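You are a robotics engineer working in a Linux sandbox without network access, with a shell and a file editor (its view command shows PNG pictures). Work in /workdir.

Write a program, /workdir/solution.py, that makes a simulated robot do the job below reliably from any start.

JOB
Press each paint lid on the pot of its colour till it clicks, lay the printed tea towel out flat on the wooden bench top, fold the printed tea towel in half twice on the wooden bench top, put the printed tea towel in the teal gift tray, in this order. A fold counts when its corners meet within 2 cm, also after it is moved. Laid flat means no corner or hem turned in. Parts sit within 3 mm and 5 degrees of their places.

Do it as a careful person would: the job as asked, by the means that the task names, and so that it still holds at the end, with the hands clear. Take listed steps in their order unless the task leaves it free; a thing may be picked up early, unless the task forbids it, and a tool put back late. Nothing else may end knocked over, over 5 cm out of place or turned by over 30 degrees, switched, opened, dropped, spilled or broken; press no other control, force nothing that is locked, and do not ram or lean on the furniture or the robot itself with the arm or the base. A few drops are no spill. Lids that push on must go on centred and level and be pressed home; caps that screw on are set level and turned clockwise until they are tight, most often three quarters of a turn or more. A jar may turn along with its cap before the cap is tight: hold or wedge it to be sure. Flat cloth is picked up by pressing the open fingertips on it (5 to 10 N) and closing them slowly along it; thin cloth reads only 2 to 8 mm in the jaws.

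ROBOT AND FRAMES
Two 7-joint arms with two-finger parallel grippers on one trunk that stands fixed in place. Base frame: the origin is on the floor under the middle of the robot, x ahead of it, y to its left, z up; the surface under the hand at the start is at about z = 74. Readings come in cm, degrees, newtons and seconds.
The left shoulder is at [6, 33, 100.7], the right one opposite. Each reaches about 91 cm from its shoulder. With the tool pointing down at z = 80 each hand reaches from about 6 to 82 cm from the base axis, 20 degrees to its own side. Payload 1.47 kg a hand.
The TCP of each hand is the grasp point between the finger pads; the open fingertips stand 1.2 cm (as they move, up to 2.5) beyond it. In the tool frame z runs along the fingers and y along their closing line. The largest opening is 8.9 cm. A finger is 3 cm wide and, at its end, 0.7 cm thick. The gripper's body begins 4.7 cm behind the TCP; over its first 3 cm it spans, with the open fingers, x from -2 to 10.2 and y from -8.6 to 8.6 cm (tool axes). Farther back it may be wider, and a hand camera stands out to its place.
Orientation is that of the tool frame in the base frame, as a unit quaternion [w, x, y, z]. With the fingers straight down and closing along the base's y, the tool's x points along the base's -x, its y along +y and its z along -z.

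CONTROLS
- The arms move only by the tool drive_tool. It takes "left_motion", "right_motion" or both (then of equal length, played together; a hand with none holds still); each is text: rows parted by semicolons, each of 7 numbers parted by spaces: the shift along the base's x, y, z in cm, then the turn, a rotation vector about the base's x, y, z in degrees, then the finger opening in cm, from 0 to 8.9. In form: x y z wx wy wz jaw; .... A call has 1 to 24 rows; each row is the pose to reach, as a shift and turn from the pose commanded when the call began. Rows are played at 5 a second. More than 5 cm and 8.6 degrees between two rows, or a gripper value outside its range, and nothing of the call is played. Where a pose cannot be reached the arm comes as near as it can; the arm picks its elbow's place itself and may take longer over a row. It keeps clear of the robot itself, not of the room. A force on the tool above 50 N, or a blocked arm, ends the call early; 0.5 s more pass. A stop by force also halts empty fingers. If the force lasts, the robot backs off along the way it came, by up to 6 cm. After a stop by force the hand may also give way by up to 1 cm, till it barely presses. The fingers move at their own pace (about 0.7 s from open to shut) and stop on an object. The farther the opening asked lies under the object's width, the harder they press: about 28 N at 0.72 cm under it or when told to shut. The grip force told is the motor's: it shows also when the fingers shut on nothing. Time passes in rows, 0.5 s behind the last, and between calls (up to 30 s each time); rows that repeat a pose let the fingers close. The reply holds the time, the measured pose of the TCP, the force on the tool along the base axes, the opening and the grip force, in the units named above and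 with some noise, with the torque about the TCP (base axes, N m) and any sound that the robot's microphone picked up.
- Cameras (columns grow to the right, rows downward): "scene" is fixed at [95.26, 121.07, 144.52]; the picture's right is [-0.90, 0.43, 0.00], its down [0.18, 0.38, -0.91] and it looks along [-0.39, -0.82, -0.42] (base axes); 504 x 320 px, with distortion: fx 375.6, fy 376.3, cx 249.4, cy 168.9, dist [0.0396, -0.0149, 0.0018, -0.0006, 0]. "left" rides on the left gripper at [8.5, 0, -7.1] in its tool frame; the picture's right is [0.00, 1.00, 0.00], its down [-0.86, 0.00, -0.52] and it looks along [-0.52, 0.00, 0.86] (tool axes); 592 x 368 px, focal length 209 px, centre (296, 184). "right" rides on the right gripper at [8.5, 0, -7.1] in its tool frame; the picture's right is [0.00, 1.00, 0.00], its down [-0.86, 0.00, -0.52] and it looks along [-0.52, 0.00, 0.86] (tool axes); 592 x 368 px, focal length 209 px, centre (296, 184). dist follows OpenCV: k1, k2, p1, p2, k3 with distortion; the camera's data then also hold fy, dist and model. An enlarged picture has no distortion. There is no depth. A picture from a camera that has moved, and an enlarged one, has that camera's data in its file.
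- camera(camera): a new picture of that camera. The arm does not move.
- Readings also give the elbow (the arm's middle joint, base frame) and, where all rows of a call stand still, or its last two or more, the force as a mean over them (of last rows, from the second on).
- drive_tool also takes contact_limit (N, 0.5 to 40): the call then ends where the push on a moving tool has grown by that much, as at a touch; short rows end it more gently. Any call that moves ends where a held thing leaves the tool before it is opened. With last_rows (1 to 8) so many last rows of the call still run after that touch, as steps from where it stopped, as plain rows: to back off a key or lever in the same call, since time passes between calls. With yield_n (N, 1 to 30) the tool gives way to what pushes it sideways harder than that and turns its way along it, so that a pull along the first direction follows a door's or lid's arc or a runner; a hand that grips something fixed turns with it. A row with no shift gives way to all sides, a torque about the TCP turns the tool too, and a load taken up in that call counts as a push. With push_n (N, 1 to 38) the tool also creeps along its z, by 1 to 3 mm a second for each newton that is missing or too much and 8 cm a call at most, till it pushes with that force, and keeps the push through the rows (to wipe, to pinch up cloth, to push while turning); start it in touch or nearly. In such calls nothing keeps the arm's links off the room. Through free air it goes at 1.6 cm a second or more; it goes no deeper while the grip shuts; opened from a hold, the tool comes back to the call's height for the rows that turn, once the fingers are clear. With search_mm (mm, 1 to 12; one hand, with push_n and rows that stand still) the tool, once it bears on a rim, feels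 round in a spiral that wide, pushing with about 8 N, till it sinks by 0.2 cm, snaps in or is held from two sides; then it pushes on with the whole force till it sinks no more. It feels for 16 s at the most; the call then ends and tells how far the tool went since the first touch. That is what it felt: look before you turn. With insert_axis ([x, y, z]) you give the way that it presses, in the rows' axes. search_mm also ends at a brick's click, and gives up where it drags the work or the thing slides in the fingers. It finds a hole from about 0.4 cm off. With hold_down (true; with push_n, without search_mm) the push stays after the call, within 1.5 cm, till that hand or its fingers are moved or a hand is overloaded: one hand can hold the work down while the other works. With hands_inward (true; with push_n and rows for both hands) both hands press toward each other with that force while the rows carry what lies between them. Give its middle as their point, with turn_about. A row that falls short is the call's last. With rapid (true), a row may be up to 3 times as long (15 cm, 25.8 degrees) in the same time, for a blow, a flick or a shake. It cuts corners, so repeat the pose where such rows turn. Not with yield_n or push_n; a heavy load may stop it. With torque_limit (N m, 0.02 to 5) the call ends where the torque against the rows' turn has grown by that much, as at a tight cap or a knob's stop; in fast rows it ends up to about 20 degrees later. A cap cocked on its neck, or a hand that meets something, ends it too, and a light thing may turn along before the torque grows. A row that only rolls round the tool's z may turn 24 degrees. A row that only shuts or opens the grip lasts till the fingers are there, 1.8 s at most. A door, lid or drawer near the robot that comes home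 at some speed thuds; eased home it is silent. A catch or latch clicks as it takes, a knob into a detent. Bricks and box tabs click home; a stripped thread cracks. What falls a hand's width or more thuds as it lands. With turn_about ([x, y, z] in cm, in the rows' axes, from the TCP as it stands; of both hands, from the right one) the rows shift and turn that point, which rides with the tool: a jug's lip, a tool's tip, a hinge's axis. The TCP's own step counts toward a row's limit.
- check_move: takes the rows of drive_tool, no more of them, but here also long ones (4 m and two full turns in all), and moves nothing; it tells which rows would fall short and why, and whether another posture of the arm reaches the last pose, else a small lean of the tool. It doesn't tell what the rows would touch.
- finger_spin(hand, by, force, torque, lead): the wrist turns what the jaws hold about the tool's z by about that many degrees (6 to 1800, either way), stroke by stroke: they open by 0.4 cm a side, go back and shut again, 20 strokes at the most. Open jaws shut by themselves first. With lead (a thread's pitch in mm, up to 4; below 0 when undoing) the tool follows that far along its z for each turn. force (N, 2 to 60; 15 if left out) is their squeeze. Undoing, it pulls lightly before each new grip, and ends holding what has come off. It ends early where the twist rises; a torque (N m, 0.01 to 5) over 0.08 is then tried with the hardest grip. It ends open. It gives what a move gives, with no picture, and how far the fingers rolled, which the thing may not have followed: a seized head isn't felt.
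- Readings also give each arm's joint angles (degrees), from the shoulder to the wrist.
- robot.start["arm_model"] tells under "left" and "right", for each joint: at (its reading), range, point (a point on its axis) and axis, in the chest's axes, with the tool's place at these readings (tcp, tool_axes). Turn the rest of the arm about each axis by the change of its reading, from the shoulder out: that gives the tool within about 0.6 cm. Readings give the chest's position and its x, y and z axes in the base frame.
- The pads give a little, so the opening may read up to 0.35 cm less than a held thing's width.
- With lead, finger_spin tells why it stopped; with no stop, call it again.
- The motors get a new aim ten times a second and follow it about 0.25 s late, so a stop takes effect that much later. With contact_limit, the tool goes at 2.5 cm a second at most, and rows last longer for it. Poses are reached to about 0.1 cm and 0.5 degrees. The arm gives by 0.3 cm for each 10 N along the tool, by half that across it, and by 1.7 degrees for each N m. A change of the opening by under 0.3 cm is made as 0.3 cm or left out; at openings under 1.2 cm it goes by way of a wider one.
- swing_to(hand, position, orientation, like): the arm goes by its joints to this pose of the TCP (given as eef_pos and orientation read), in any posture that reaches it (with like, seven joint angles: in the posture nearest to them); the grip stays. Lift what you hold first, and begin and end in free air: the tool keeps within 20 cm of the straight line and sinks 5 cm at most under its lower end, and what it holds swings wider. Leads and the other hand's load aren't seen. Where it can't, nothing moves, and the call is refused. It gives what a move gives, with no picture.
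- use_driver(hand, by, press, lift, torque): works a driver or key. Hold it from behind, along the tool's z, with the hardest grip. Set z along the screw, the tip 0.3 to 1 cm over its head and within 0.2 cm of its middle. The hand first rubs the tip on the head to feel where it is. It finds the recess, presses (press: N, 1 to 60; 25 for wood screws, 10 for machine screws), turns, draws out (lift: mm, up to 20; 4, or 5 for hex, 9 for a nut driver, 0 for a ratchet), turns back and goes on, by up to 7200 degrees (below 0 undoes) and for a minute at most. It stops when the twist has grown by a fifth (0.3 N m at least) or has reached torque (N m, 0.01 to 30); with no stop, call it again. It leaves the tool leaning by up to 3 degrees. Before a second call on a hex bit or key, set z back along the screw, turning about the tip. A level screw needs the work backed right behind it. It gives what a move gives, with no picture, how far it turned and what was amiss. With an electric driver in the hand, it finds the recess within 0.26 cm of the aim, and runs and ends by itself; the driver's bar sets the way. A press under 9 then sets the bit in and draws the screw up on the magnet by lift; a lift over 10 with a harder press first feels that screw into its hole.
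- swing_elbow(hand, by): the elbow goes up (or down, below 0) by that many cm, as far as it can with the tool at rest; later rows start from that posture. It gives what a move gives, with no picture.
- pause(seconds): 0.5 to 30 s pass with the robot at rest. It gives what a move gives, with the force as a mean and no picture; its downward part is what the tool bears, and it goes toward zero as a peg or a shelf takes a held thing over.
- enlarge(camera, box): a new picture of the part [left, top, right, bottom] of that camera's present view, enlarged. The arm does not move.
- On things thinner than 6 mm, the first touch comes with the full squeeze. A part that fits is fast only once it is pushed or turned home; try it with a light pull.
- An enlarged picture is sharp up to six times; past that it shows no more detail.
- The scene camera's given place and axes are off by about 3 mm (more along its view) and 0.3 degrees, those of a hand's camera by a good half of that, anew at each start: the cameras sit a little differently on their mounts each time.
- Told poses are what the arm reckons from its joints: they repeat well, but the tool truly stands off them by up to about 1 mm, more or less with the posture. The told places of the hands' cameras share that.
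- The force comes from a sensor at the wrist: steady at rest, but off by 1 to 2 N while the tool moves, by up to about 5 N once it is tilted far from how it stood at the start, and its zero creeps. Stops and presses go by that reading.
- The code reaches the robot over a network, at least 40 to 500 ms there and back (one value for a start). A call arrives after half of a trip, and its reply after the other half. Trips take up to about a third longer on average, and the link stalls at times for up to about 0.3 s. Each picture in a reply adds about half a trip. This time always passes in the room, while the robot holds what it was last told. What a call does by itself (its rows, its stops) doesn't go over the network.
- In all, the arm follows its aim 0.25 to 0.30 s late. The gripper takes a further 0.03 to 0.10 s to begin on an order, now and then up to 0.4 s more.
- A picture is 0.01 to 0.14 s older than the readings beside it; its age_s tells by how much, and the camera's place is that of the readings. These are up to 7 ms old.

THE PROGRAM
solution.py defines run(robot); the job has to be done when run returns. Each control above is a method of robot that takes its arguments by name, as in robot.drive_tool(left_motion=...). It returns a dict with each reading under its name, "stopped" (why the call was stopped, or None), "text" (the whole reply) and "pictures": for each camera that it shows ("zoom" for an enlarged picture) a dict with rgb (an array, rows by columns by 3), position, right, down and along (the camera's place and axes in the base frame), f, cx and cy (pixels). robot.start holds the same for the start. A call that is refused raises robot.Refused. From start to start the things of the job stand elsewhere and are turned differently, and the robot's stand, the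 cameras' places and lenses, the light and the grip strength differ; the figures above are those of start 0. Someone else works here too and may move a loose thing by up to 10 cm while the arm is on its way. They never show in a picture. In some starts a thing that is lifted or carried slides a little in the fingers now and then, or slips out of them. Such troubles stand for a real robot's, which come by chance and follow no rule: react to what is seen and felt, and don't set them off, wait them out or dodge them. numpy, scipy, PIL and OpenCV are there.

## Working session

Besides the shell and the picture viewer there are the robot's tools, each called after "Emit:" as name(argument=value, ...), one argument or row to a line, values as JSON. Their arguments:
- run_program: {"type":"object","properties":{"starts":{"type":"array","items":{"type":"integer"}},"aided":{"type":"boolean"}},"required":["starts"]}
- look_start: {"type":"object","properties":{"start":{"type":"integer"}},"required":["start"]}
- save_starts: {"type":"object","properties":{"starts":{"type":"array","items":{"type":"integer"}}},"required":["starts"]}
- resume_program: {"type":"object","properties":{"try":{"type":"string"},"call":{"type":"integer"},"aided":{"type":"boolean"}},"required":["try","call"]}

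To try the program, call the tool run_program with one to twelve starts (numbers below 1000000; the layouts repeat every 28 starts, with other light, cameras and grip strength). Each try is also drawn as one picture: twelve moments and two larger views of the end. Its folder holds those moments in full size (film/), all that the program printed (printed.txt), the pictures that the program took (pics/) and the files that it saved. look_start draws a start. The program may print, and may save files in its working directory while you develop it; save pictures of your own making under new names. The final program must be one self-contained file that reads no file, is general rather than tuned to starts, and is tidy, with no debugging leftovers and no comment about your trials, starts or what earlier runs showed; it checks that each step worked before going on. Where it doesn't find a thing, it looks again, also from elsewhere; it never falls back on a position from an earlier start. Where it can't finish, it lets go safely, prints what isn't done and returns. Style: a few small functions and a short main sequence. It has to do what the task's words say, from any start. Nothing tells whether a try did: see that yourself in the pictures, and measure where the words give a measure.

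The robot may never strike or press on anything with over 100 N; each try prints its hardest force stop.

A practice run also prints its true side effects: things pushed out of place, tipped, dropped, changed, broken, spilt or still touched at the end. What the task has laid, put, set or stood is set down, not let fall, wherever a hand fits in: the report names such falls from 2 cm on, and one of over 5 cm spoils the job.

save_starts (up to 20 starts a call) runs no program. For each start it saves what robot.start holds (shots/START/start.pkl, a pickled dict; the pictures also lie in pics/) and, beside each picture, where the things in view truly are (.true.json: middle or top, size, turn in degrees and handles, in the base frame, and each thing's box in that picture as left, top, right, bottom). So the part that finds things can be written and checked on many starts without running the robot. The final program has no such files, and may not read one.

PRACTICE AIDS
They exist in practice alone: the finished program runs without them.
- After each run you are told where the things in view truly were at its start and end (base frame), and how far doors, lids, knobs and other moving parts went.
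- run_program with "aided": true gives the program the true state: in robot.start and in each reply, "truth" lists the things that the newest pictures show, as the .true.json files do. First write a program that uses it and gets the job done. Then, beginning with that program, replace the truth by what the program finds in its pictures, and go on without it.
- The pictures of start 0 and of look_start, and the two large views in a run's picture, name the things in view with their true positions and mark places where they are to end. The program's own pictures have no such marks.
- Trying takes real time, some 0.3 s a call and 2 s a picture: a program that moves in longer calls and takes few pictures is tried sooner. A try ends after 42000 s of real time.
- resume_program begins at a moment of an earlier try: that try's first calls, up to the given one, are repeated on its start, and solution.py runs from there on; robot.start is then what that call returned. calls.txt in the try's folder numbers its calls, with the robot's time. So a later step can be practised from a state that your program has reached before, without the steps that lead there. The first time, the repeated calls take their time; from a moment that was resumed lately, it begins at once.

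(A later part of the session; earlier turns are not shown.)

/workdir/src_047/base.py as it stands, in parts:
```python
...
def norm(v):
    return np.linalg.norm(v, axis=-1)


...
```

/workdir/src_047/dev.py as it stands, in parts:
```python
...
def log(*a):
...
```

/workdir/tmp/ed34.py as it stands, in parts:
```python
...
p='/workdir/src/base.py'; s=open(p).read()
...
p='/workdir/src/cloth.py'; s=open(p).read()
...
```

```bash
cd /workdir; python tools/f3.py 042 - "CORNERS 1,JUDGE,HUNG,INTRAY,CORNERS 2" | sed 's/flat\([0-9]*\) z([^)]*)/flat\1/' | cut -c1-170; grep -n "FOURFOLD_EDGE =" src_042/cloth.py; sed -n '/^def put_in_tray/,/^def let_go/p' src_042/cloth.py
```

```text
== 533 [] 2691 s
    JUDGE  (-0.3 -0.2  0.1) (-0.3  1.1  0.1) ( 0.7  0.7  0.1) (-0.0 -1.6  1.7) xy 2.6 3d 3.1 flat4 T0.23/0.23 T0.23/1.09
    HUNG   (-0.4 -1.8  0.4) ( 0.7 -0.1  0.0) ( 0.3  0.6  0.2) (-0.7  1.3  3.5) xy 3.1 3d 4.4 F0.99/0.4 T0.36/1.06
    INTRAY (-0.5  0.3  0.1) ( 0.8  0.6  0.3) ( 0.3  1.0  0.4) (-0.7 -1.9  1.3) xy 3.1 3d 3.2
    INTRAY (-0.5  0.1  0.1) ( 0.8  0.4  0.2) ( 0.2  0.9  0.2) (-0.6 -1.4  1.3) xy 2.4 3d 2.7
    CHECK attempt 1 i4.5 U s2.8
== 536 [] 3134 s
    flat2 T0.29/0.22 SETBACK the edge is out of shape ['finish', 'fold_across', 'turn_over', 'take_edge']
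    CHECK attempt 1 i1.9 U s3.4
    JUDGE  ( 0.5 -0.9  0.1) ( 0.8 -0.2  0.2) ( 0.5  1.0  1.0) (-1.9  0.0  2.1) xy 2.7 3d 3.3 flat3 T0.25/0.32 T0.4/0.25
    HUNG   (-0.1 -1.4  0.4) ( 1.0 -0.3  1.0) ( 0.6  0.2  0.0) (-1.5  1.6  2.3) xy 3.3 3d 3.8 F1.15/0.4 T0.43/0.36
    INTRAY ( 0.0  0.0  0.3) ( 1.1  0.0  0.4) ( 0.4  0.9  1.6) (-1.5 -1.0  2.1) xy 2.9 3d 3.3
    INTRAY ( 0.0 -0.1  0.3) ( 1.3 -0.0  0.1) ( 0.3  1.1  1.1) (-1.7 -0.8  2.0) xy 3.1 3d 3.6
    CHECK attempt 2 i4.5 L s3.4
== 539 [] 2908 s
    JUDGE  (-1.0  1.5  0.1) (-0.2  0.1  0.2) ( 2.5 -1.0  0.2) (-1.2 -0.5  2.5) xy 4.2 3d 4.4 flat2 T0.24/0.24 T0.32/0.24
    HUNG   (-1.4 -0.8  0.0) (-0.4 -0.1  1.2) ( 2.0  0.1  1.8) (-0.2  1.0  3.3) xy 3.5 3d 4.0 T0.56/0.41
    INTRAY (-1.3  1.2  0.1) (-0.3  0.2  0.1) ( 1.8  0.1  0.6) (-0.3 -1.4  1.2) xy 3.3 3d 3.3
    INTRAY (-1.5  1.1  0.1) (-0.5  0.1  0.1) ( 1.6 -0.1  0.5) ( 0.2 -1.2  0.8) xy 3.3 3d 3.3
    CHECK attempt 1 i4.5 L s3.4
    JUDGE  (-0.2 -0.0  0.1) (-0.3  0.1  0.3) ( 1.2  0.3  2.5) (-0.7 -0.3  3.1) xy 2.0 3d 3.1 flat3 T0.24/0.27 T0.32/0.44
    F1.12/0.41 F1.04/0.36 F1.04/0.48 SETBACK the fingers did not get the whole edge ['finish', 'put_in_tray', 'take_edge']
    CHECK attempt 2 i1.9 U s3.4
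== 545 [] 2805 s
    JUDGE  ( 1.0  0.9  0.2) (-0.0  1.9  1.2) ( 0.4  2.1  2.1) (-1.2 -4.8  0.8) xy 7.1 3d 7.2 flat4 T0.27/0.27 T0.34/0.27
    SETBACK gross fold 2 ['finish', 'GROSS2']
    CHECK attempt 1 i1.9 L s2.8
== 552 [] 3159 s
    JUDGE  (-0.5  0.9  0.1) (-0.4  1.0  0.2) ( 0.5  0.4  0.8) ( 0.3 -2.2  2.3) xy 3.3 3d 3.9 flat2 T0.29/0.2 T0.32/1.12
    F1.12/0.48 F0.92/0.48 F1.24/1.2 SETBACK the fingers did not get the whole edge ['finish', 'put_in_tray', 'take_edge']
    CHECK attempt 1 i4.5 U s3.4
    JUDGE  ( 0.1 -0.7  0.4) ( 0.0  0.8  0.3) ( 1.3 -0.5  0.1) (-1.5  0.4  1.2) xy 2.9 3d 3.1 flat2 T0.24/0.24 T0.36/1.08
    HUNG   (-0.4 -0.6  0.0) ( 0.1 -0.2  0.1) ( 1.4  0.0  2.0) (-1.1  0.8  2.0) xy 2.6 3d 2.8 F1.27/0.36 F1.32/0.4 T0.6/0.43
    INTRAY (-0.1  0.6  0.1) ( 0.3  0.9  0.3) ( 1.1 -0.8  0.1) (-1.4 -0.6  1.0) xy 2.5 3d 2.7
    INTRAY (-0.1  0.3  0.1) ( 0.3  0.8  0.3) ( 1.2 -0.9  0.1) (-1.3 -0.1  1.1) xy 2.6 3d 2.8
    CHECK attempt 2 i1.9 L s3.4
== 556 [] 2602 s
    JUDGE  ( 5.3  5.5  0.1) ( 4.2  5.7  1.8) ( 3.9  5.1  1.2) (-13.5 -16.3  1.0) xy 28.8 3d 28.8 flat5 T0.28/0.28 T0.95/0.28
    SETBACK gross fold 2 ['finish', 'GROSS2']
    CHECK attempt 1 i1.9 U s2.8
== 557 [] 3351 s
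    JUDGE  ( 1.2 -0.6  0.1) ( 0.9 -0.9  0.3) ( 0.3  1.1  0.6) (-2.5  0.4  0.7) xy 3.8 3d 3.9 flat2 T0.21/0.28 T0.21/0.28
    HUNG   ( 0.5 -2.0  0.1) ( 0.8 -0.4  0.6) ( 0.2  0.6  0.0) (-1.3  2.0  2.8) xy 4.4 3d 5.2 T0.32/0.28
    INTRAY ( 0.6  0.3  0.1) ( 0.7 -0.3  0.1) (-0.0  0.8  0.8) (-1.2 -0.7  0.8) xy 2.1 3d 2.2
    INTRAY ( 0.6  0.3  0.1) ( 0.7 -0.3  0.1) (-0.1  0.8  0.7) (-1.3 -0.8  0.8) xy 2.2 3d 2.3
    CHECK attempt 1 i4.5 L s2.8
    JUDGE  ( 0.0  0.4  0.1) (-0.5  1.4  0.7) ( 0.3 -0.1  2.0) ( 0.1 -1.8  2.3) xy 3.3 3d 3.6 flat2 T0.28/0.21 T0.76/0.32
    HUNG   (-0.2 -1.8  0.5) (-0.3 -0.7  0.0) ( 0.3  0.9  1.6) ( 0.3  1.5  2.8) xy 3.3 3d 4.1 F0.85/0.44 T0.44/0.44
    INTRAY (-0.3  1.1  0.1) (-0.6  1.3  0.7) ( 0.0  0.1  1.8) ( 0.8 -2.4  2.2) xy 4.0 3d 4.2
    INTRAY (-0.4  0.9  0.1) (-0.8  1.0  0.5) ( 0.0  0.1  1.0) ( 1.2 -1.9  1.6) xy 3.5 3d 3.7
    CHECK attempt 2 i1.9 U s2.8
== 559 [] 2729 s
    JUDGE  (-0.5  0.3  0.1) (-0.2  0.8  0.1) ( 0.8  0.6  0.1) (-0.1 -1.7  2.8) xy 2.5 3d 3.7 flat4 T0.23/0.23 T0.79/0.96
    HUNG   (-0.4 -0.9  0.0) (-0.2 -0.6  0.3) ( 0.7 -0.5  1.1) (-0.0  2.1  4.1) xy 3.0 3d 5.1 F1.06/0.43 T0.43/0.69
    INTRAY (-0.7  0.9  0.3) (-0.5  1.0  0.4) ( 1.1  0.6  0.5) ( 0.1 -2.3  2.2) xy 3.4 3d 3.8
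    INTRAY (-0.9  0.5  0.2) (-0.6  0.6  0.3) ( 1.0  0.3  0.3) ( 0.5 -1.5  2.1) xy 2.4 3d 3.1
    CHECK attempt 1 i1.9 L s3.4
== 561 [] 2794 s
    JUDGE  ( 4.6  6.0  0.1) ( 4.0  5.8  1.0) ( 5.0  5.2  1.6) (-13.7 -16.9  1.1) xy 29.3 3d 29.3 flat2 T0.25/0.29 T1.08/0.36
    SETBACK gross fold 2 ['finish', 'GROSS2']
    CHECK attempt 1 i4.5 U s2.8
== 564 [] 2710 s
    JUDGE  ( 0.3  0.0  0.1) (-0.2  0.6  0.4) (-0.5  0.1  0.5) ( 0.5 -0.8  1.3) xy 1.6 3d 1.8 flat2 T0.24/0.24 T0.84/0.35
    HUNG   ( 0.2 -1.1  0.0) (-0.3  0.3  1.4) (-0.6  0.1  1.9) ( 0.8  0.6  3.0) xy 1.8 3d 3.5 F1.17/0.44 T0.55/0.48
    INTRAY (-0.4  1.3  0.1) (-0.6  0.1  1.2) ( 0.6 -0.2  0.5) ( 0.5 -1.2  0.7) xy 2.7 3d 2.7
    INTRAY (-0.6  1.1  0.1) (-0.8 -0.1  0.8) ( 0.6 -0.3  0.2) ( 0.9 -0.8  0.2) xy 2.4 3d 2.4
    CHECK attempt 1 i1.9 U s3.4
== 567 [] 2783 s
    JUDGE  ( 1.2  0.8  0.5) (-0.5  1.2  0.7) ( 1.2  0.9  0.6) (-2.0 -2.9  2.8) xy 5.0 3d 5.4 flat2 T0.92/0.28 T0.32/0.32
    SETBACK gross fold 2 ['finish', 'GROSS2']
    CHECK attempt 1 i4.5 L s3.4
    JUDGE  ( 4.4  4.8  0.1) ( 3.9  4.8  0.3) ( 5.6  3.4  1.2) (-13.9 -13.0  0.9) xy 25.5 3d 25.5 flat2 T0.2/0.24 T1.04/0.4
    SETBACK gross fold 2 ['finish', 'GROSS2']
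    CHECK attempt 2 i1.9 U s3.4
== 573 [] 2843 s
    flat4 T0.21/0.23 SETBACK gross fold 1 ['fold_along', 'GROSS']
    CHECK attempt 1 i1.9 L s2.8
    flat4 Traceback (most recent call last):
def put_in_tray(bot, bench, scene):
    """Lifts the folded towel by its last fold and draws it into the tray over the far wall."""
    hold, across = take_edge(bot, bench, scene, V["spine"]), bench.tray_way
    start, angle, far = hold.ends.mean(0), heading(way_of(hold.ends)), right_of(across)
    way = (0, 0, 11), (0, 0.05, 17), (0.1, 0.3, 21), (0.5, 0.7, 22), (1, 1, 22)
    carry(bot, *(hold.poses(start + (bench.tray + 11.5 * far - start) * gone, toward(angle + (90 - angle) * turned), -1, z) for gone, turned, z in way), step=3.5)
    bot.look("scene"); log("HUNG", TW())
    descent = (11.5, 17.5), (6, 16), (1.5, 12.5), (-2.3, 8), (-5.3, 5.5)
    carry(bot, *(hold.poses(bench.tray + far * ahead - across, across, -1, z) for ahead, z in descent), step=2)
    lay_edge(bot, hold, bench.tray - 9.6 * far - across, across, -1, 1.1, LEAVE)


def let_go(bot, bench):
```

```bash
cd /workdir; python tools/f3.py 047 - "CORNERS 0,JUDGE,REPAIRED,HUNG,INTRAY" | sed 's/flat\([0-9]*\) z([^)]*)/flat\1/' | cut -c1-150; grep -h JUDGE runs/047*/log.txt | sed 's/.*xy/xy/'; nproc
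```

```text
== 580 [] 2824 s
    flat4 T0.24/0.24 F1 R( 0.5 -0.6) L( 1.7  0.0) z( 0.1  1.8  2.2  0.1)
    JUDGE  ( 0.3 -0.7  0.1) ( 1.0 -0.5  1.1) (-0.6  1.2  0.1) (-0.6 -0.1  1.2) xy 2.3 3d 2.5 T0.41/0.41
    REPAIRED ( 0.4 -0.7  0.1) ( 1.1 -0.6  1.1) (-0.6  1.2  0.1) (-0.8  0.1  1.6) xy 2.5 3d 2.7
    REPAIRED ( 0.3 -0.6  0.1) ( 1.1 -0.5  0.9) (-0.6  1.4  0.1) (-0.8 -0.2  2.2) xy 2.5 3d 2.7
    F0.36/0.24 F0.36/0.32 F0.52/0.43 SETBACK the fingers did not get the whole edge ['finish', 'put_in_tray', 'take_edge']
    CHECK attempt 1 d3.9 bal chase
== 584 [] 2990 s
    flat5 T0.24/0.24 F1 R( 1.2  1.2) L( 0.6 -0.1) z( 0.1  0.3  0.8  1.3)
    JUDGE  ( 0.1  0.5  0.1) (-0.9  0.3  0.3) ( 0.8  0.4  1.7) (-0.1 -1.3  0.8) xy 1.9 3d 2.2 F0.96/0.4 T0.36/0.36
    REPAIRED ( 0.1  0.3  0.1) (-0.8  0.0  0.3) ( 0.9  0.4  1.1) (-0.1 -0.8  0.6) xy 1.7 3d 1.9
    HUNG   ( 0.4 -0.2  0.0) ( 1.2  0.0  1.3) (-0.6 -0.1  2.7) (-0.8  0.1  3.0) xy 2.0 3d 3.2 F0.28/0.28 T0.32/0.56
    INTRAY ( 0.4 -0.4  0.1) ( 1.3  1.0  0.6) (-0.8 -0.8  0.9) (-0.8  0.3  0.4) xy 2.8 3d 2.8
    CHECK attempt 1 d3.3 chase
== 585 [] 2658 s
    flat4 T0.2/0.2 F1 R( 1.3 -0.0) L( 0.8  0.4) z( 0.7  0.7  0.5  1.2)
    JUDGE  ( 0.3  0.1  0.1) (-1.1  0.1  0.4) (-0.0  0.5  0.9) ( 0.9 -0.5  1.4) xy 2.1 3d 2.3 T0.72/0.48
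    HUNG   ( 0.1  0.3  0.0) ( 2.2  0.0  1.7) (-0.5 -0.2  2.4) (-1.7 -0.2  2.2) xy 3.9 3d 3.9 F0.28/0.28 T0.36/0.28
    INTRAY (-0.2  0.8  0.1) ( 2.1  0.1  0.2) (-0.3 -0.6  0.3) (-1.5 -0.5  0.7) xy 3.6 3d 3.7
    CHECK attempt 1 d3.9 bal open
== 587 [] 3019 s
    flat2 T0.28/0.25 F1 R( 1.3  1.2) L(-0.9  1.1) z( 0.2  2.0  0.1  0.3)
    JUDGE  (-0.3  0.5  0.2) (-0.1  0.2  1.0) ( 1.0  0.2  1.5) (-0.7 -1.0  1.0) xy 2.1 3d 2.1 T0.25/0.28
    REPAIRED (-0.3  0.5  0.2) (-0.1  0.2  1.2) ( 0.9 -0.0  1.7) (-0.5 -0.7  1.2) xy 1.6 3d 2.0
    HUNG   ( 0.5  0.1  0.0) ( 0.3 -0.0  1.2) (-1.1 -0.1  2.7) ( 0.1  0.1  2.4) xy 1.6 3d 3.1 T0.31/0.43
    INTRAY ( 0.7  1.0  0.1) ( 0.6 -0.9  0.2) (-1.2 -0.9  0.5) (-0.2  0.6  0.8) xy 2.7 3d 2.7
    CHECK attempt 1 d3.3 open
    flat2 T0.28/0.25 F1 R( 1.7  0.5) L( 0.6  0.9) z( 0.1  2.1  0.6  0.6)
    JUDGE  (-0.1 -0.1  0.1) (-0.1 -0.4  0.6) ( 0.1  0.3  0.8) ( 0.1  0.1  1.2) xy 0.7 3d 1.1 T0.19/0.31
    HUNG   ( 1.0  0.2  0.0) (-0.1  0.1  0.9) ( 0.3 -0.1  2.8) (-1.1 -0.2  3.9) xy 2.1 3d 4.4 F0.4/0.37 F0.4/0.43 T0.4/0.84
    INTRAY ( 0.9  0.6  0.1) (-0.0  0.5  0.5) ( 0.2 -0.8  0.9) (-1.0 -0.2  1.3) xy 2.1 3d 2.4
    CHECK attempt 2 d3.9 bal chase
== 589 [] 2665 s
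    flat4 T0.24/0.29 F1 R( 2.0  0.5) L(-0.2  0.2) z( 0.8  1.3  0.9  0.8)
    JUDGE  ( 0.3  0.2  0.1) (-0.3  0.1  0.9) ( 0.8 -0.1  1.4) (-0.7 -0.1  1.2) xy 1.5 3d 1.5 T1.13/0.24
    HUNG   (-0.0  0.1  0.0) ( 0.9  0.1  1.2) (-0.7 -0.1  2.7) (-0.1 -0.0  2.9) xy 1.6 3d 2.9 F0.43/0.31 T0.48/0.36
    INTRAY ( 0.3  0.8  0.2) ( 0.9  0.4  0.5) (-0.9 -0.4  0.6) (-0.1 -0.7  1.0) xy 2.0 3d 2.0
    CHECK attempt 1 d3.9 bal chase
== 592 [] 2569 s
    flat2 T0.23/0.21 F1 R(-0.8  0.2) L( 0.3  0.2) z( 0.7  0.9  0.5  0.4)
    JUDGE  ( 0.1 -0.0  0.3) ( 0.7 -0.1  0.5) ( 1.3  0.2  0.7) (-2.1 -0.0  1.6) xy 3.4 3d 3.5 T0.39/0.23
    REPAIRED (-0.2  0.1  0.1) ( 0.4 -0.0  0.2) ( 0.2  0.3  0.3) (-0.3 -0.3  2.8) xy 0.8 3d 2.7
    HUNG   ( 9.9 -4.9  0.3) ( 9.5 -5.2  0.0) (-10.5  5.0 18.3) (-9.0  5.1 18.2) xy 22.7 3d 29.0 F0.31/1.04 T0.39/0.31
    INTRAY ( 9.6  2.4  0.1) ( 9.0  1.6  0.1) (-10.1 -2.5  0.1) (-8.6 -1.6  1.7) xy 20.3 3d 20.3
    CHECK attempt 1 d3.3 chase
    flat1 Traceback (most recent call last):
== 595 [] 2969 s
    flat2 T0.77/0.2 F1 R( 0.3 -0.2) L( 0.3 -0.1) z( 0.9  0.9  0.9  0.9)
    JUDGE  (-0.0 -0.1  0.2) (-0.4 -0.1  0.4) ( 0.5  1.7  0.1) ( 0.1 -1.5  0.6) xy 3.2 3d 3.3 T0.24/0.33
    REPAIRED (-0.1 -0.4  0.2) (-0.7 -0.4  0.3) ( 0.3  1.7  0.1) ( 0.4 -0.8  0.8) xy 2.5 3d 2.6
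    HUNG   (-3.9  0.4  0.0) (-3.7  0.5  0.8) ( 3.5 -0.5 21.0) ( 4.2 -0.3 23.2) xy 8.0 3d 24.6 F0.35/0.29 F0.4/0.29 T0.99/0.77
    INTRAY (-3.7  8.4  1.4) (-3.3  8.1  2.2) ( 3.1 -7.5  0.1) ( 3.9 -9.2  0.6) xy 19.2 3d 19.2
    CHECK attempt 1 d3.9 bal open
    flat2 T0.2/0.2 F1 R( 0.2  1.0) L( 0.5  0.4) z( 0.1  0.8  0.8  1.1)
    JUDGE  ( 0.0  0.1  0.1) (-0.4 -0.1  0.4) ( 0.2  0.2  1.3) ( 0.1 -0.2  1.5) xy 0.7 3d 1.4 T0.64/0.29
    F0.33/0.33 F0.33/0.79 F0.4/0.64 SETBACK the fingers did not get the whole edge ['finish', 'put_in_tray', 'take_edge']
    CHECK attempt 2 d3.3 chase
== 601 [] 2603 s
    flat2 T0.24/0.28 F1 R(-0.4  0.5) L( 0.4 -0.1) z( 0.1  1.1  0.7  0.7)
    JUDGE  (-0.2 -0.1  0.1) ( 0.4 -0.7  0.6) ( 0.1  1.4  0.5) (-0.2 -0.5  0.7) xy 2.1 3d 2.1 T0.24/1.0
    REPAIRED (-0.3 -0.3  0.1) ( 0.3 -0.9  0.6) ( 0.0  1.2  0.5) ( 0.0 -0.1  0.8) xy 2.1 3d 2.1
    HUNG   (13.8 -3.8  0.0) (-3.2  1.3 22.1) (-4.4  1.4 20.7) (-6.2  1.1 24.1) xy 20.5 3d 31.6 F0.4/0.32 F0.4/1.16 T0.4/1.28
    INTRAY ( 8.3  8.2  0.1) (-7.1 -1.4  0.7) (-1.7 -4.0  0.1) ( 0.6 -2.8  1.1) xy 18.1 3d 18.2
    CHECK attempt 1 d3.3 open
== 608 [] 2523 s
    flat2 T0.23/0.23 F1 R( 1.3  0.6) L( 0.6  0.1) z( 1.2  1.6  0.7  0.8)
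    JUDGE  ( 0.6  0.4  0.5) (-0.1 -0.1  0.7) (-0.3  0.7  1.4) (-0.2 -0.9  1.1) xy 1.6 3d 1.6 T0.2/0.29
    REPAIRED ( 0.5  0.2  0.5) (-0.0 -0.3  0.8) (-0.2  0.6  0.9) (-0.1 -0.6  1.0) xy 1.2 3d 1.2
    HUNG   (-0.3 -0.1  0.0) ( 0.1 -0.1  0.3) ( 0.6  0.0  1.9) (-0.3  0.1  2.0) xy 0.9 3d 2.1 T0.33/0.33
    INTRAY (-0.2  0.6  0.2) ( 0.0  0.7  0.4) ( 0.4 -0.6  0.8) (-0.3 -0.8  0.8) xy 1.5 3d 1.6
    CHECK attempt 1 d3.9 bal chase
== 612 [] 3071 s
    flat3 T0.23/0.27 F1 R( 0.7 -0.3) L( 1.3 -0.7) z( 0.7  2.9  1.6  0.6)
    JUDGE  ( 0.1 -0.7  0.4) ( 1.0 -0.8  1.0) (-0.5  1.7  0.6) (-0.5 -0.2  1.6) xy 2.9 3d 2.9 F0.23/0.39 T0.39/0.35
    REPAIRED ( 0.1 -0.9  0.4) ( 1.0 -0.9  1.0) (-0.4  1.5  0.4) (-0.5  0.5  1.8) xy 2.8 3d 2.8
    REPAIRED ( 0.0 -0.9  0.5) ( 0.8 -1.0  1.1) (-0.4  1.6  0.3) (-0.5  0.4  1.8) xy 2.9 3d 3.0
    F0.35/0.27 F0.31/0.27 F0.31/0.35 SETBACK the fingers did not get the whole edge ['finish', 'put_in_tray', 'take_edge']
    CHECK attempt 1 d3.3 chase
== 613 [] 3039 s
    flat2 T0.23/0.27 F1 R( 1.0 -0.0) L( 0.2 -0.1) z( 0.1  1.7  1.2  1.0)
    JUDGE  (-0.2  0.2  0.1) (-0.4 -0.0  0.5) ( 0.6  0.6  0.9) (-0.1 -0.8  0.7) xy 1.5 3d 1.5 F0.21/0.32 T0.27/0.36
    HUNG   ( 0.4  0.4  0.0) ( 1.2  0.1  1.8) (-0.4 -0.1  1.9) (-1.1 -0.2  2.8) xy 2.3 3d 3.2 F0.27/0.32 T0.32/0.53
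    INTRAY ( 0.2  0.5  0.1) ( 0.6  0.2  0.8) (-0.4 -1.0  0.9) (-0.5  0.3  1.0) xy 1.6 3d 1.8
    CHECK attempt 1 d3.9 bal open
== 615 [] 2821 s
    flat5 Traceback (most recent call last):
xyz 2.5 open 0.26 top 2.5
xyz 2.2 open 0.28 top 2.7
xyz 2.3 open 0.27 top 2.5
xyz 2.1 open 0.27 top 3.3
xyz 1.1 open 0.27 top 2.7
xyz 1.5 open 0.26 top 3.8
xyz 3.5 open 0.27 top 3.8
xyz 3.3 open 0.28 top 2.4
xyz 1.4 open 0.26 top 2.6
xyz 2.1 open 0.27 top 2.7
xyz 1.6 open 0.26 top 3.4
xyz 2.9 open 0.27 top 2.7
xyz 1.5 open 0.27 top 3.3
2
```

```bash
cd /workdir; cat src/e24.py
```

```text
ORDER = [3, 0, 1, 2]


def layers():
    return np.array(TRUTH["printed tea towel"]["own_corners"])[ORDER]


def note(bot, hand, tag):
    bot.look(hand, (166, 100, 426, 262))
    c = layers()
    r = (c - (*c[:3, :2].mean(0), 74)) * (1, -1, 1)
    log("STATE %-8s" % tag, " ".join("(%4.1f %4.1f %4.1f)" % tuple(p) for p in r), "xy %.1f" % norm((c[:, None] - c)[..., :2]).max(), "at", c[:3, :2].mean(0), bot.width(hand))


def hover(bot, hand, yaw=180):
    carry(bot, over(hand, layers().mean(0)[:2] + 4 * toward(yaw), 8, yaw), jaw=OPEN)


def drag(bot, hand, pin, inward, yaw, jaws, base, force):
    def at(jaw):
        slope = step / (jaw + FINGER)
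        return advance(pose(pin + inward * jaw / 2, TOP + base + step / 2, yaw, inward * np.degrees(slope)), TIP - tip_length(jaw))
    step = LAYER
    carry(bot, *({hand: raised(at(jaws[0]), z)} for z in (6, 3, 1.5)), jaw=jaws[0])
    unloaded, now = bot.wrench(hand), at(jaws[0])
    carry(bot, {hand: now}, step=0.4)
    for jaw, ahead in zip(jaws, jaws[1:]):
        for _ in range(5):
            press, excess = finger_loads(bot, hand, unloaded, inward * (jaw + FINGER))
            log("LOAD", jaw, vec(press, excess, step, base))
            if press - abs(excess) > 0.5 * force:
                break
            tilt = 0.07 * np.clip(excess / press, -1, 1) if press > 3 else 0
            step += tilt
            base += np.clip((press - force) / 20, -force / 25, 0.6) - tilt / 2
            bot.play({hand: [[*motion(now, at(jaw)), jaw]]})
            now = at(jaw)
        bot.play({hand: [[*motion(now, at(ahead)), ahead]]})
        now = at(ahead)
        log("AFTER", vec(*finger_loads(bot, hand, unloaded, inward * (ahead + FINGER))))


def draw_out(bot, hand, out, side, yaw):
    c = layers()[:, :2]
    outline, top = (c[:3] @ out).max(), c[3] @ out
    log("DEFICIT", outline - top)
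    if outline - top < 0.9:
        return
    xy = out * (outline - 0.55) + side * ((c @ side).min() - 1.5)
    gap = outline - top + 0.9
    drag(bot, hand, xy, -out, yaw, np.linspace(gap, 1.25, max(2, int((gap - 1.25) / 0.45) + 1)), 0.45, 10)
    note(bot, hand, "drawn")
    bot.play({hand: [[0, 0, rise, 0, 0, 0, 1.25] for rise in (0.7, 2, 5)]})


def REPAIR(bot, bench, scene):
    along = scene.axis(X)
    out = right_of(along)
    hover(bot, "right")
    note(bot, "right", "folded")
    draw_out(bot, "right", out, along, heading(along) + 180)
    hover(bot, "right")
    note(bot, "right", "y")
    draw_out(bot, "right", along, out, heading(along) + 90)
    hover(bot, "right")
    note(bot, "right", "x")
    return scene


def run(robot):
    try:
        bot = resumed(robot, "042_start552")
        bench = Bench(bot)
        finish(bot, bench, bench.close_view(vec(46, -8)))
    except Exception:
        log(_tb.format_exc())
```

```bash
cd /workdir; grep -n "SPINE\|spine" src_042/*.py | head; cat > tmp/d8.py <<'E'
import re,glob,numpy as np,sys
def tw(l): return np.array([list(map(float,t.split())) for t in re.findall(r'\(([-\d. ]+)\)',l.split('TW')[1].split('xy')[0])])
for d in sorted(glob.glob('/workdir/runs/04[0-2]_start*')+glob.glob('/workdir/runs/03[89]_start*')):
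    L=open(d+'/log.txt').read().split('\n'); o=None
    for i,l in enumerate(L):
        if l.startswith('VIEW_flat') and l.split()[2]=='True':
            c=tw(l); m=c.mean(0); o=[int(np.argmax((c-m)[:,:2]@v)) for v in ((1,-1),(-1,-1),(-1,1),(1,1))]
        if l.startswith('ENDS 4'): e=l
        if l.startswith('HELD'): h=l
        if ' l n=' in l: p=np.array(eval(re.search(r' l n=\d+ (\[.*?\])',l).group(1)))
        if l.startswith('HUNG') and 'TW (' in l:
            c=tw(l)[o]; c0=tw(e)[o]; en=np.array(eval('['+','.join(re.findall(r'\[.*?\]',e.split('TW')[0]))+']'))
            a=(en[0]-en[1]); a/=np.linalg.norm(a); r=np.array([a[1],-a[0]])
            print(d[-12:],h.split()[2:4],'width',((c0[:,:2]-en[0])@r).round(1),'drop',(p[2]-74-c[:,2]).round(1),'dx',(c[:,0]-p[0]).round(1),'dy',(c[:,1]-p[1]).round(1))
E
python tmp/d8.py; grep -n "^LEAVE\|^UNROLL" src_042/cloth.py; sed -n '/^def lay_edge/,/^def turn_over/p' src_042/cloth.py
```

```text
src_042/cloth.py:17:SPINE = Edge(0, -1, 4, Grip(270, 3.0, 2.8), Grip(270, 3.0, 2.8))
src_042/cloth.py:572:    hold, across = take_edge(bot, bench, scene, V["spine"]), bench.tray_way
src_042/cloth.py:598:V.update(double=DOUBLE_EDGE, spine=SPINE)
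src_042/e20.py:99:        for four, angle, dy in ((FOURFOLD_EDGE, 8, -2), (SPINE, 8, -2), (SPINE, -5, 0)):
src_042/e9.py:12:                 spine=Edge(0, -1, 4, Grip(270, 3.0, (2.8, 3.4)[c]), Grip(270, 3.0, (2.8, 3.4)[c])))
038_start365 ['0.47', '0.23'] width [17.6 16.3 16.6 16.2] drop [17.6 15.8 16.5 14.9] dx [-0.8  0.7  0.6  1. ] dy [0.8 2.3 0.8 0. ]
038_start368 ['0.48', '0.29'] width [16.8 15.1 16.8 16.9] drop [16.7 15.2 16.2 14.6] dx [-0.   0.6  1.5  1.9] dy [ 0.4 -0.4  1.3  1.3]
038_start377 ['0.32', '0.4'] width [17.5 17.3 14.  13.8] drop [17.1 16.5 16.3 13.4] dx [0.5 1.9 0.9 1.7] dy [1.2 1.  0.2 1.9]
038_start399 ['0.33', '0.2'] width [16.8 16.7 16.2 16.3] drop [17.3 17.  17.  15.1] dx [-0.2 -0.3  1.1  1. ] dy [2.5 2.1 0.7 2.3]
039_start416 ['0.65', '0.29'] width [16.4 16.7 17.9 14.9] drop [15.7 14.9 15.4 13.5] dx [-0.3  0.6  0.4 -0. ] dy [0.7 0.8 4.1 4.2]
039_start419 ['0.36', '0.2'] width [14.4 15.3 15.5 15.9] drop [14.  13.  16.9 13.4] dx [-1.4  0.2  1.6  2.5] dy [3.4 3.5 1.8 1.5]
039_start421 ['0.34', '0.23'] width [17.  17.7 15.6 16.1] drop [16.  16.3 15.3 13.4] dx [-1.2  0.4  0.2  0.7] dy [1.4 1.2 2.1 2.4]
039_start424 ['0.53', '0.25'] width [17.  17.  17.3 16.6] drop [16.2 16.3 16.2 14.6] dx [0.1 0.3 1.  1.3] dy [2.6 2.3 2.9 2.5]
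039_start427 ['0.35', '0.39'] width [16.8 16.8 16.2 15.7] drop [15.8 16.1 16.  13.3] dx [-2.  -0.7 -0.6 -0.2] dy [-2.1 -0.3 -1.9  6.3]
039_start433 ['0.34', '0.34'] width [17.2 17.3 16.4 15.7] drop [16.3 16.  15.3 14.4] dx [0.2 0.3 2.2 2.4] dy [-0.1  0.2  2.1  2.8]
039_start445 ['0.36', '0.4'] width [16.3 16.1 14.2 15.1] drop [16.3 16.  13.6 12.5] dx [-2.5 -1.2  0.  -0.1] dy [0.4 2.6 6.4 6.7]
039_start447 ['0.36', '1.04'] width [17.3 18.  18.  15.8] drop [15.7 15.9 15.6 12.8] dx [0.3 2.5 2.5 2.3] dy [1.5 2.3 2.  3. ]
040_start449 ['0.48', '0.36'] width [15.8 17.4 17.2 17.4] drop [15.4 16.  15.7 15.4] dx [-1.2  0.8  0.8  1. ] dy [0.8 1.3 2.  1.1]
040_start455 ['0.39', '0.35'] width [17.2 17.3 14.7 16.4] drop [17.2 16.3 15.3 14.2] dx [-1.2 -1.1  1.2  2.1] dy [-0.6 -1.1  2.4  3.2]
040_start461 ['0.35', '0.47'] width [16.8 17.9 18.2 17.2] drop [15.7 16.7 16.8 14.6] dx [-1.4  1.7  0.7  1.5] dy [1.2 1.3 0.5 1.5]
040_start468 ['1.04', '0.4'] width [16.7 17.5 16.5 15.6] drop [15.6 16.7 16.2 13.8] dx [ 0.2 -0.5 -1.4  2. ] dy [-0.  -0.6  1.7  0.6]
040_start472 ['0.51', '0.43'] width [16.9 16.9 16.7 16.5] drop [16.1 15.5 15.2 13.9] dx [-0.4  0.2  1.6  2.3] dy [2.3 1.3 2.8 3.3]
041_start500 ['0.99', '0.96'] width [15.4 15.7 14.4 15.6] drop [14.9 21.9 19.5 15.6] dx [ 0.6 -0.2  3.4  0.6] dy [  0.3 -30.2 -27.4   4.5]
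041_start500 ['0.35', '0.38'] width [14.2 14.7 13.6 14. ] drop [13.1 13.3 18.6 15.7] dx [-0.1  0.5  0.2  1.9] dy [1.1 0.7 1.8 2.4]
041_start501 ['0.4', '1.0'] width [15.2 15.6  8.9  6.8] drop [14.4 14.7 16.9 16. ] dx [-0.7 -0.1 -1.4  0.1] dy [0.3 0.5 2.5 2.2]
041_start503 ['0.4', '0.43'] width [17.7 18.6 17.1 15.8] drop [16.3 16.4 14.4 13. ] dx [-1.4  0.  -0.3 -0.1] dy [2.1 1.3 1.8 2.9]
041_start505 ['0.64', '1.08'] width [17.2 17.5 14.7 16.8] drop [17.  16.8 15.8 14.5] dx [-0.1 -0.3  0.8  1.2] dy [1.8 1.3 3.2 4.2]
041_start508 ['0.41', '0.75'] width [15.7 15.7 16.9 17. ] drop [14.7 14.7 14.6 14.2] dx [-1.2  0.  -0.4  1.2] dy [1.3 0.9 0.  2.9]
041_start511 ['1.09', '1.09'] width [13.9 14.4 15.8 16.4] drop [12.5 21.8 20.2 16.9] dx [-0.9 -3.5 -7.8 -1.1] dy [  0.7 -29.6 -28.3   2.8]
041_start517 ['0.3', '1.22'] width [16.1 16.9 20.  -1.8] drop [15.8 21.9 21.9  0.7] dx [-0.1  1.8  1.3  0.8] dy [  0.2 -20.3 -22.6  -0.1]
041_start524 ['1.08', '0.44'] width [16.7 16.6 15.4 16.3] drop [16.1 21.9 21.9 14.9] dx [-0.2 -0.1  1.4 -0.1] dy [  0.7 -17.4 -13.9   0.9]
041_start524 ['0.92', '0.32'] width [15.4 16.  18.3 15.2] drop [14.7 21.8 21.9 15.8] dx [ 0.1 -0.7  7.1  1.5] dy [  1.2 -12.5 -13.6   0.3]
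041_start528 ['0.64', '0.35'] width [13.2 13.4 12.5 11. ] drop [11.9 20.6 21.8 18.1] dx [-0.6  3.5  3.8  1.9] dy [  2.3 -12.1 -21.    1.3]
041_start529 ['0.4', '0.32'] width [15.6 15.1 16.4 17.3] drop [14.6 14.1 18.9 15.8] dx [-1.8  0.6 -0.1  1.1] dy [ 3.4  3.4 -0.8  3.3]
041_start531 ['0.32', '0.73'] width [15.8 16.1 13.1 14.1] drop [12.9 22.  22.  15.1] dx [1.9 0.9 2.8 1.7] dy [ -0.8 -10.8 -13.1   1. ]
042_start533 ['0.36', '1.06'] width [17.1 18.3 17.9 15.8] drop [15.9 16.3 16.1 12.8] dx [-1.6  0.1  0.8  1.5] dy [1.9 3.  2.6 1.6]
042_start536 ['0.43', '0.36'] width [16.2 16.9 18.  16.4] drop [14.2 13.6 14.6 12.3] dx [-0.2  0.9  1.4  2.8] dy [2.6 3.7 3.3 1.2]
042_start539 ['0.56', '0.41'] width [17.3 16.  15.3 15.3] drop [16.2 15.  14.4 12.9] dx [-0.6  0.1  0.3  1.2] dy [0.  1.  3.4 1.2]
042_start552 ['0.6', '0.43'] width [16.1 17.5 16.2 16.5] drop [14.6 14.5 12.6 12.6] dx [-0.1  0.2  0.5  1.2] dy [1.7 2.2 3.5 1. ]
042_start557 ['0.32', '0.28'] width [15.9 15.5 17.5 16.5] drop [15.6 15.1 15.7 12.9] dx [-1.   0.6  1.6  3. ] dy [ 1.2  1.5  0.9 -0.6]
042_start557 ['0.44', '0.44'] width [16.1 17.1 15.4 13.8] drop [14.2 14.7 13.1 11.9] dx [-0.5  0.6  2.2  2.8] dy [1.5 1.4 2.  2. ]
042_start559 ['0.43', '0.69'] width [16.9 17.5 17.3 14.7] drop [15.3 15.  14.2 11.2] dx [0.  0.3 0.4 3. ] dy [1.1 1.3 2.2 1.5]
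042_start564 ['0.55', '0.48'] width [16.8 17.2 16.6 15.8] drop [16.1 14.7 14.2 13.1] dx [-0.5  0.9  0.7  1.2] dy [1.  0.5 0.2 1.6]
9:UNROLL = (1.3, 0, 0), (2.3, 0, 0), (3.4, 0, 0), (3.4, 0.8, 0), (2.6, 1.6, 0), (1.8, 2.4, 0), (1.4, 3, 0), (1.4, 3, 1), (1.4, 3, 5.5)
10:LEAVE = (1.3, 0, 0), (2, 0, 0.3), (2, 0, 1.5), (2, 0, 3.2)
def lay_edge(bot, hold, middle, across, side, height, steps):
    set_down(bot, hold.poses(middle, across, side, height), side * right_of(across))
    loosen(bot, hold, middle, across, side, steps)


def turn_over(bot, bench, scene, edge, low, high, arc, level):
```

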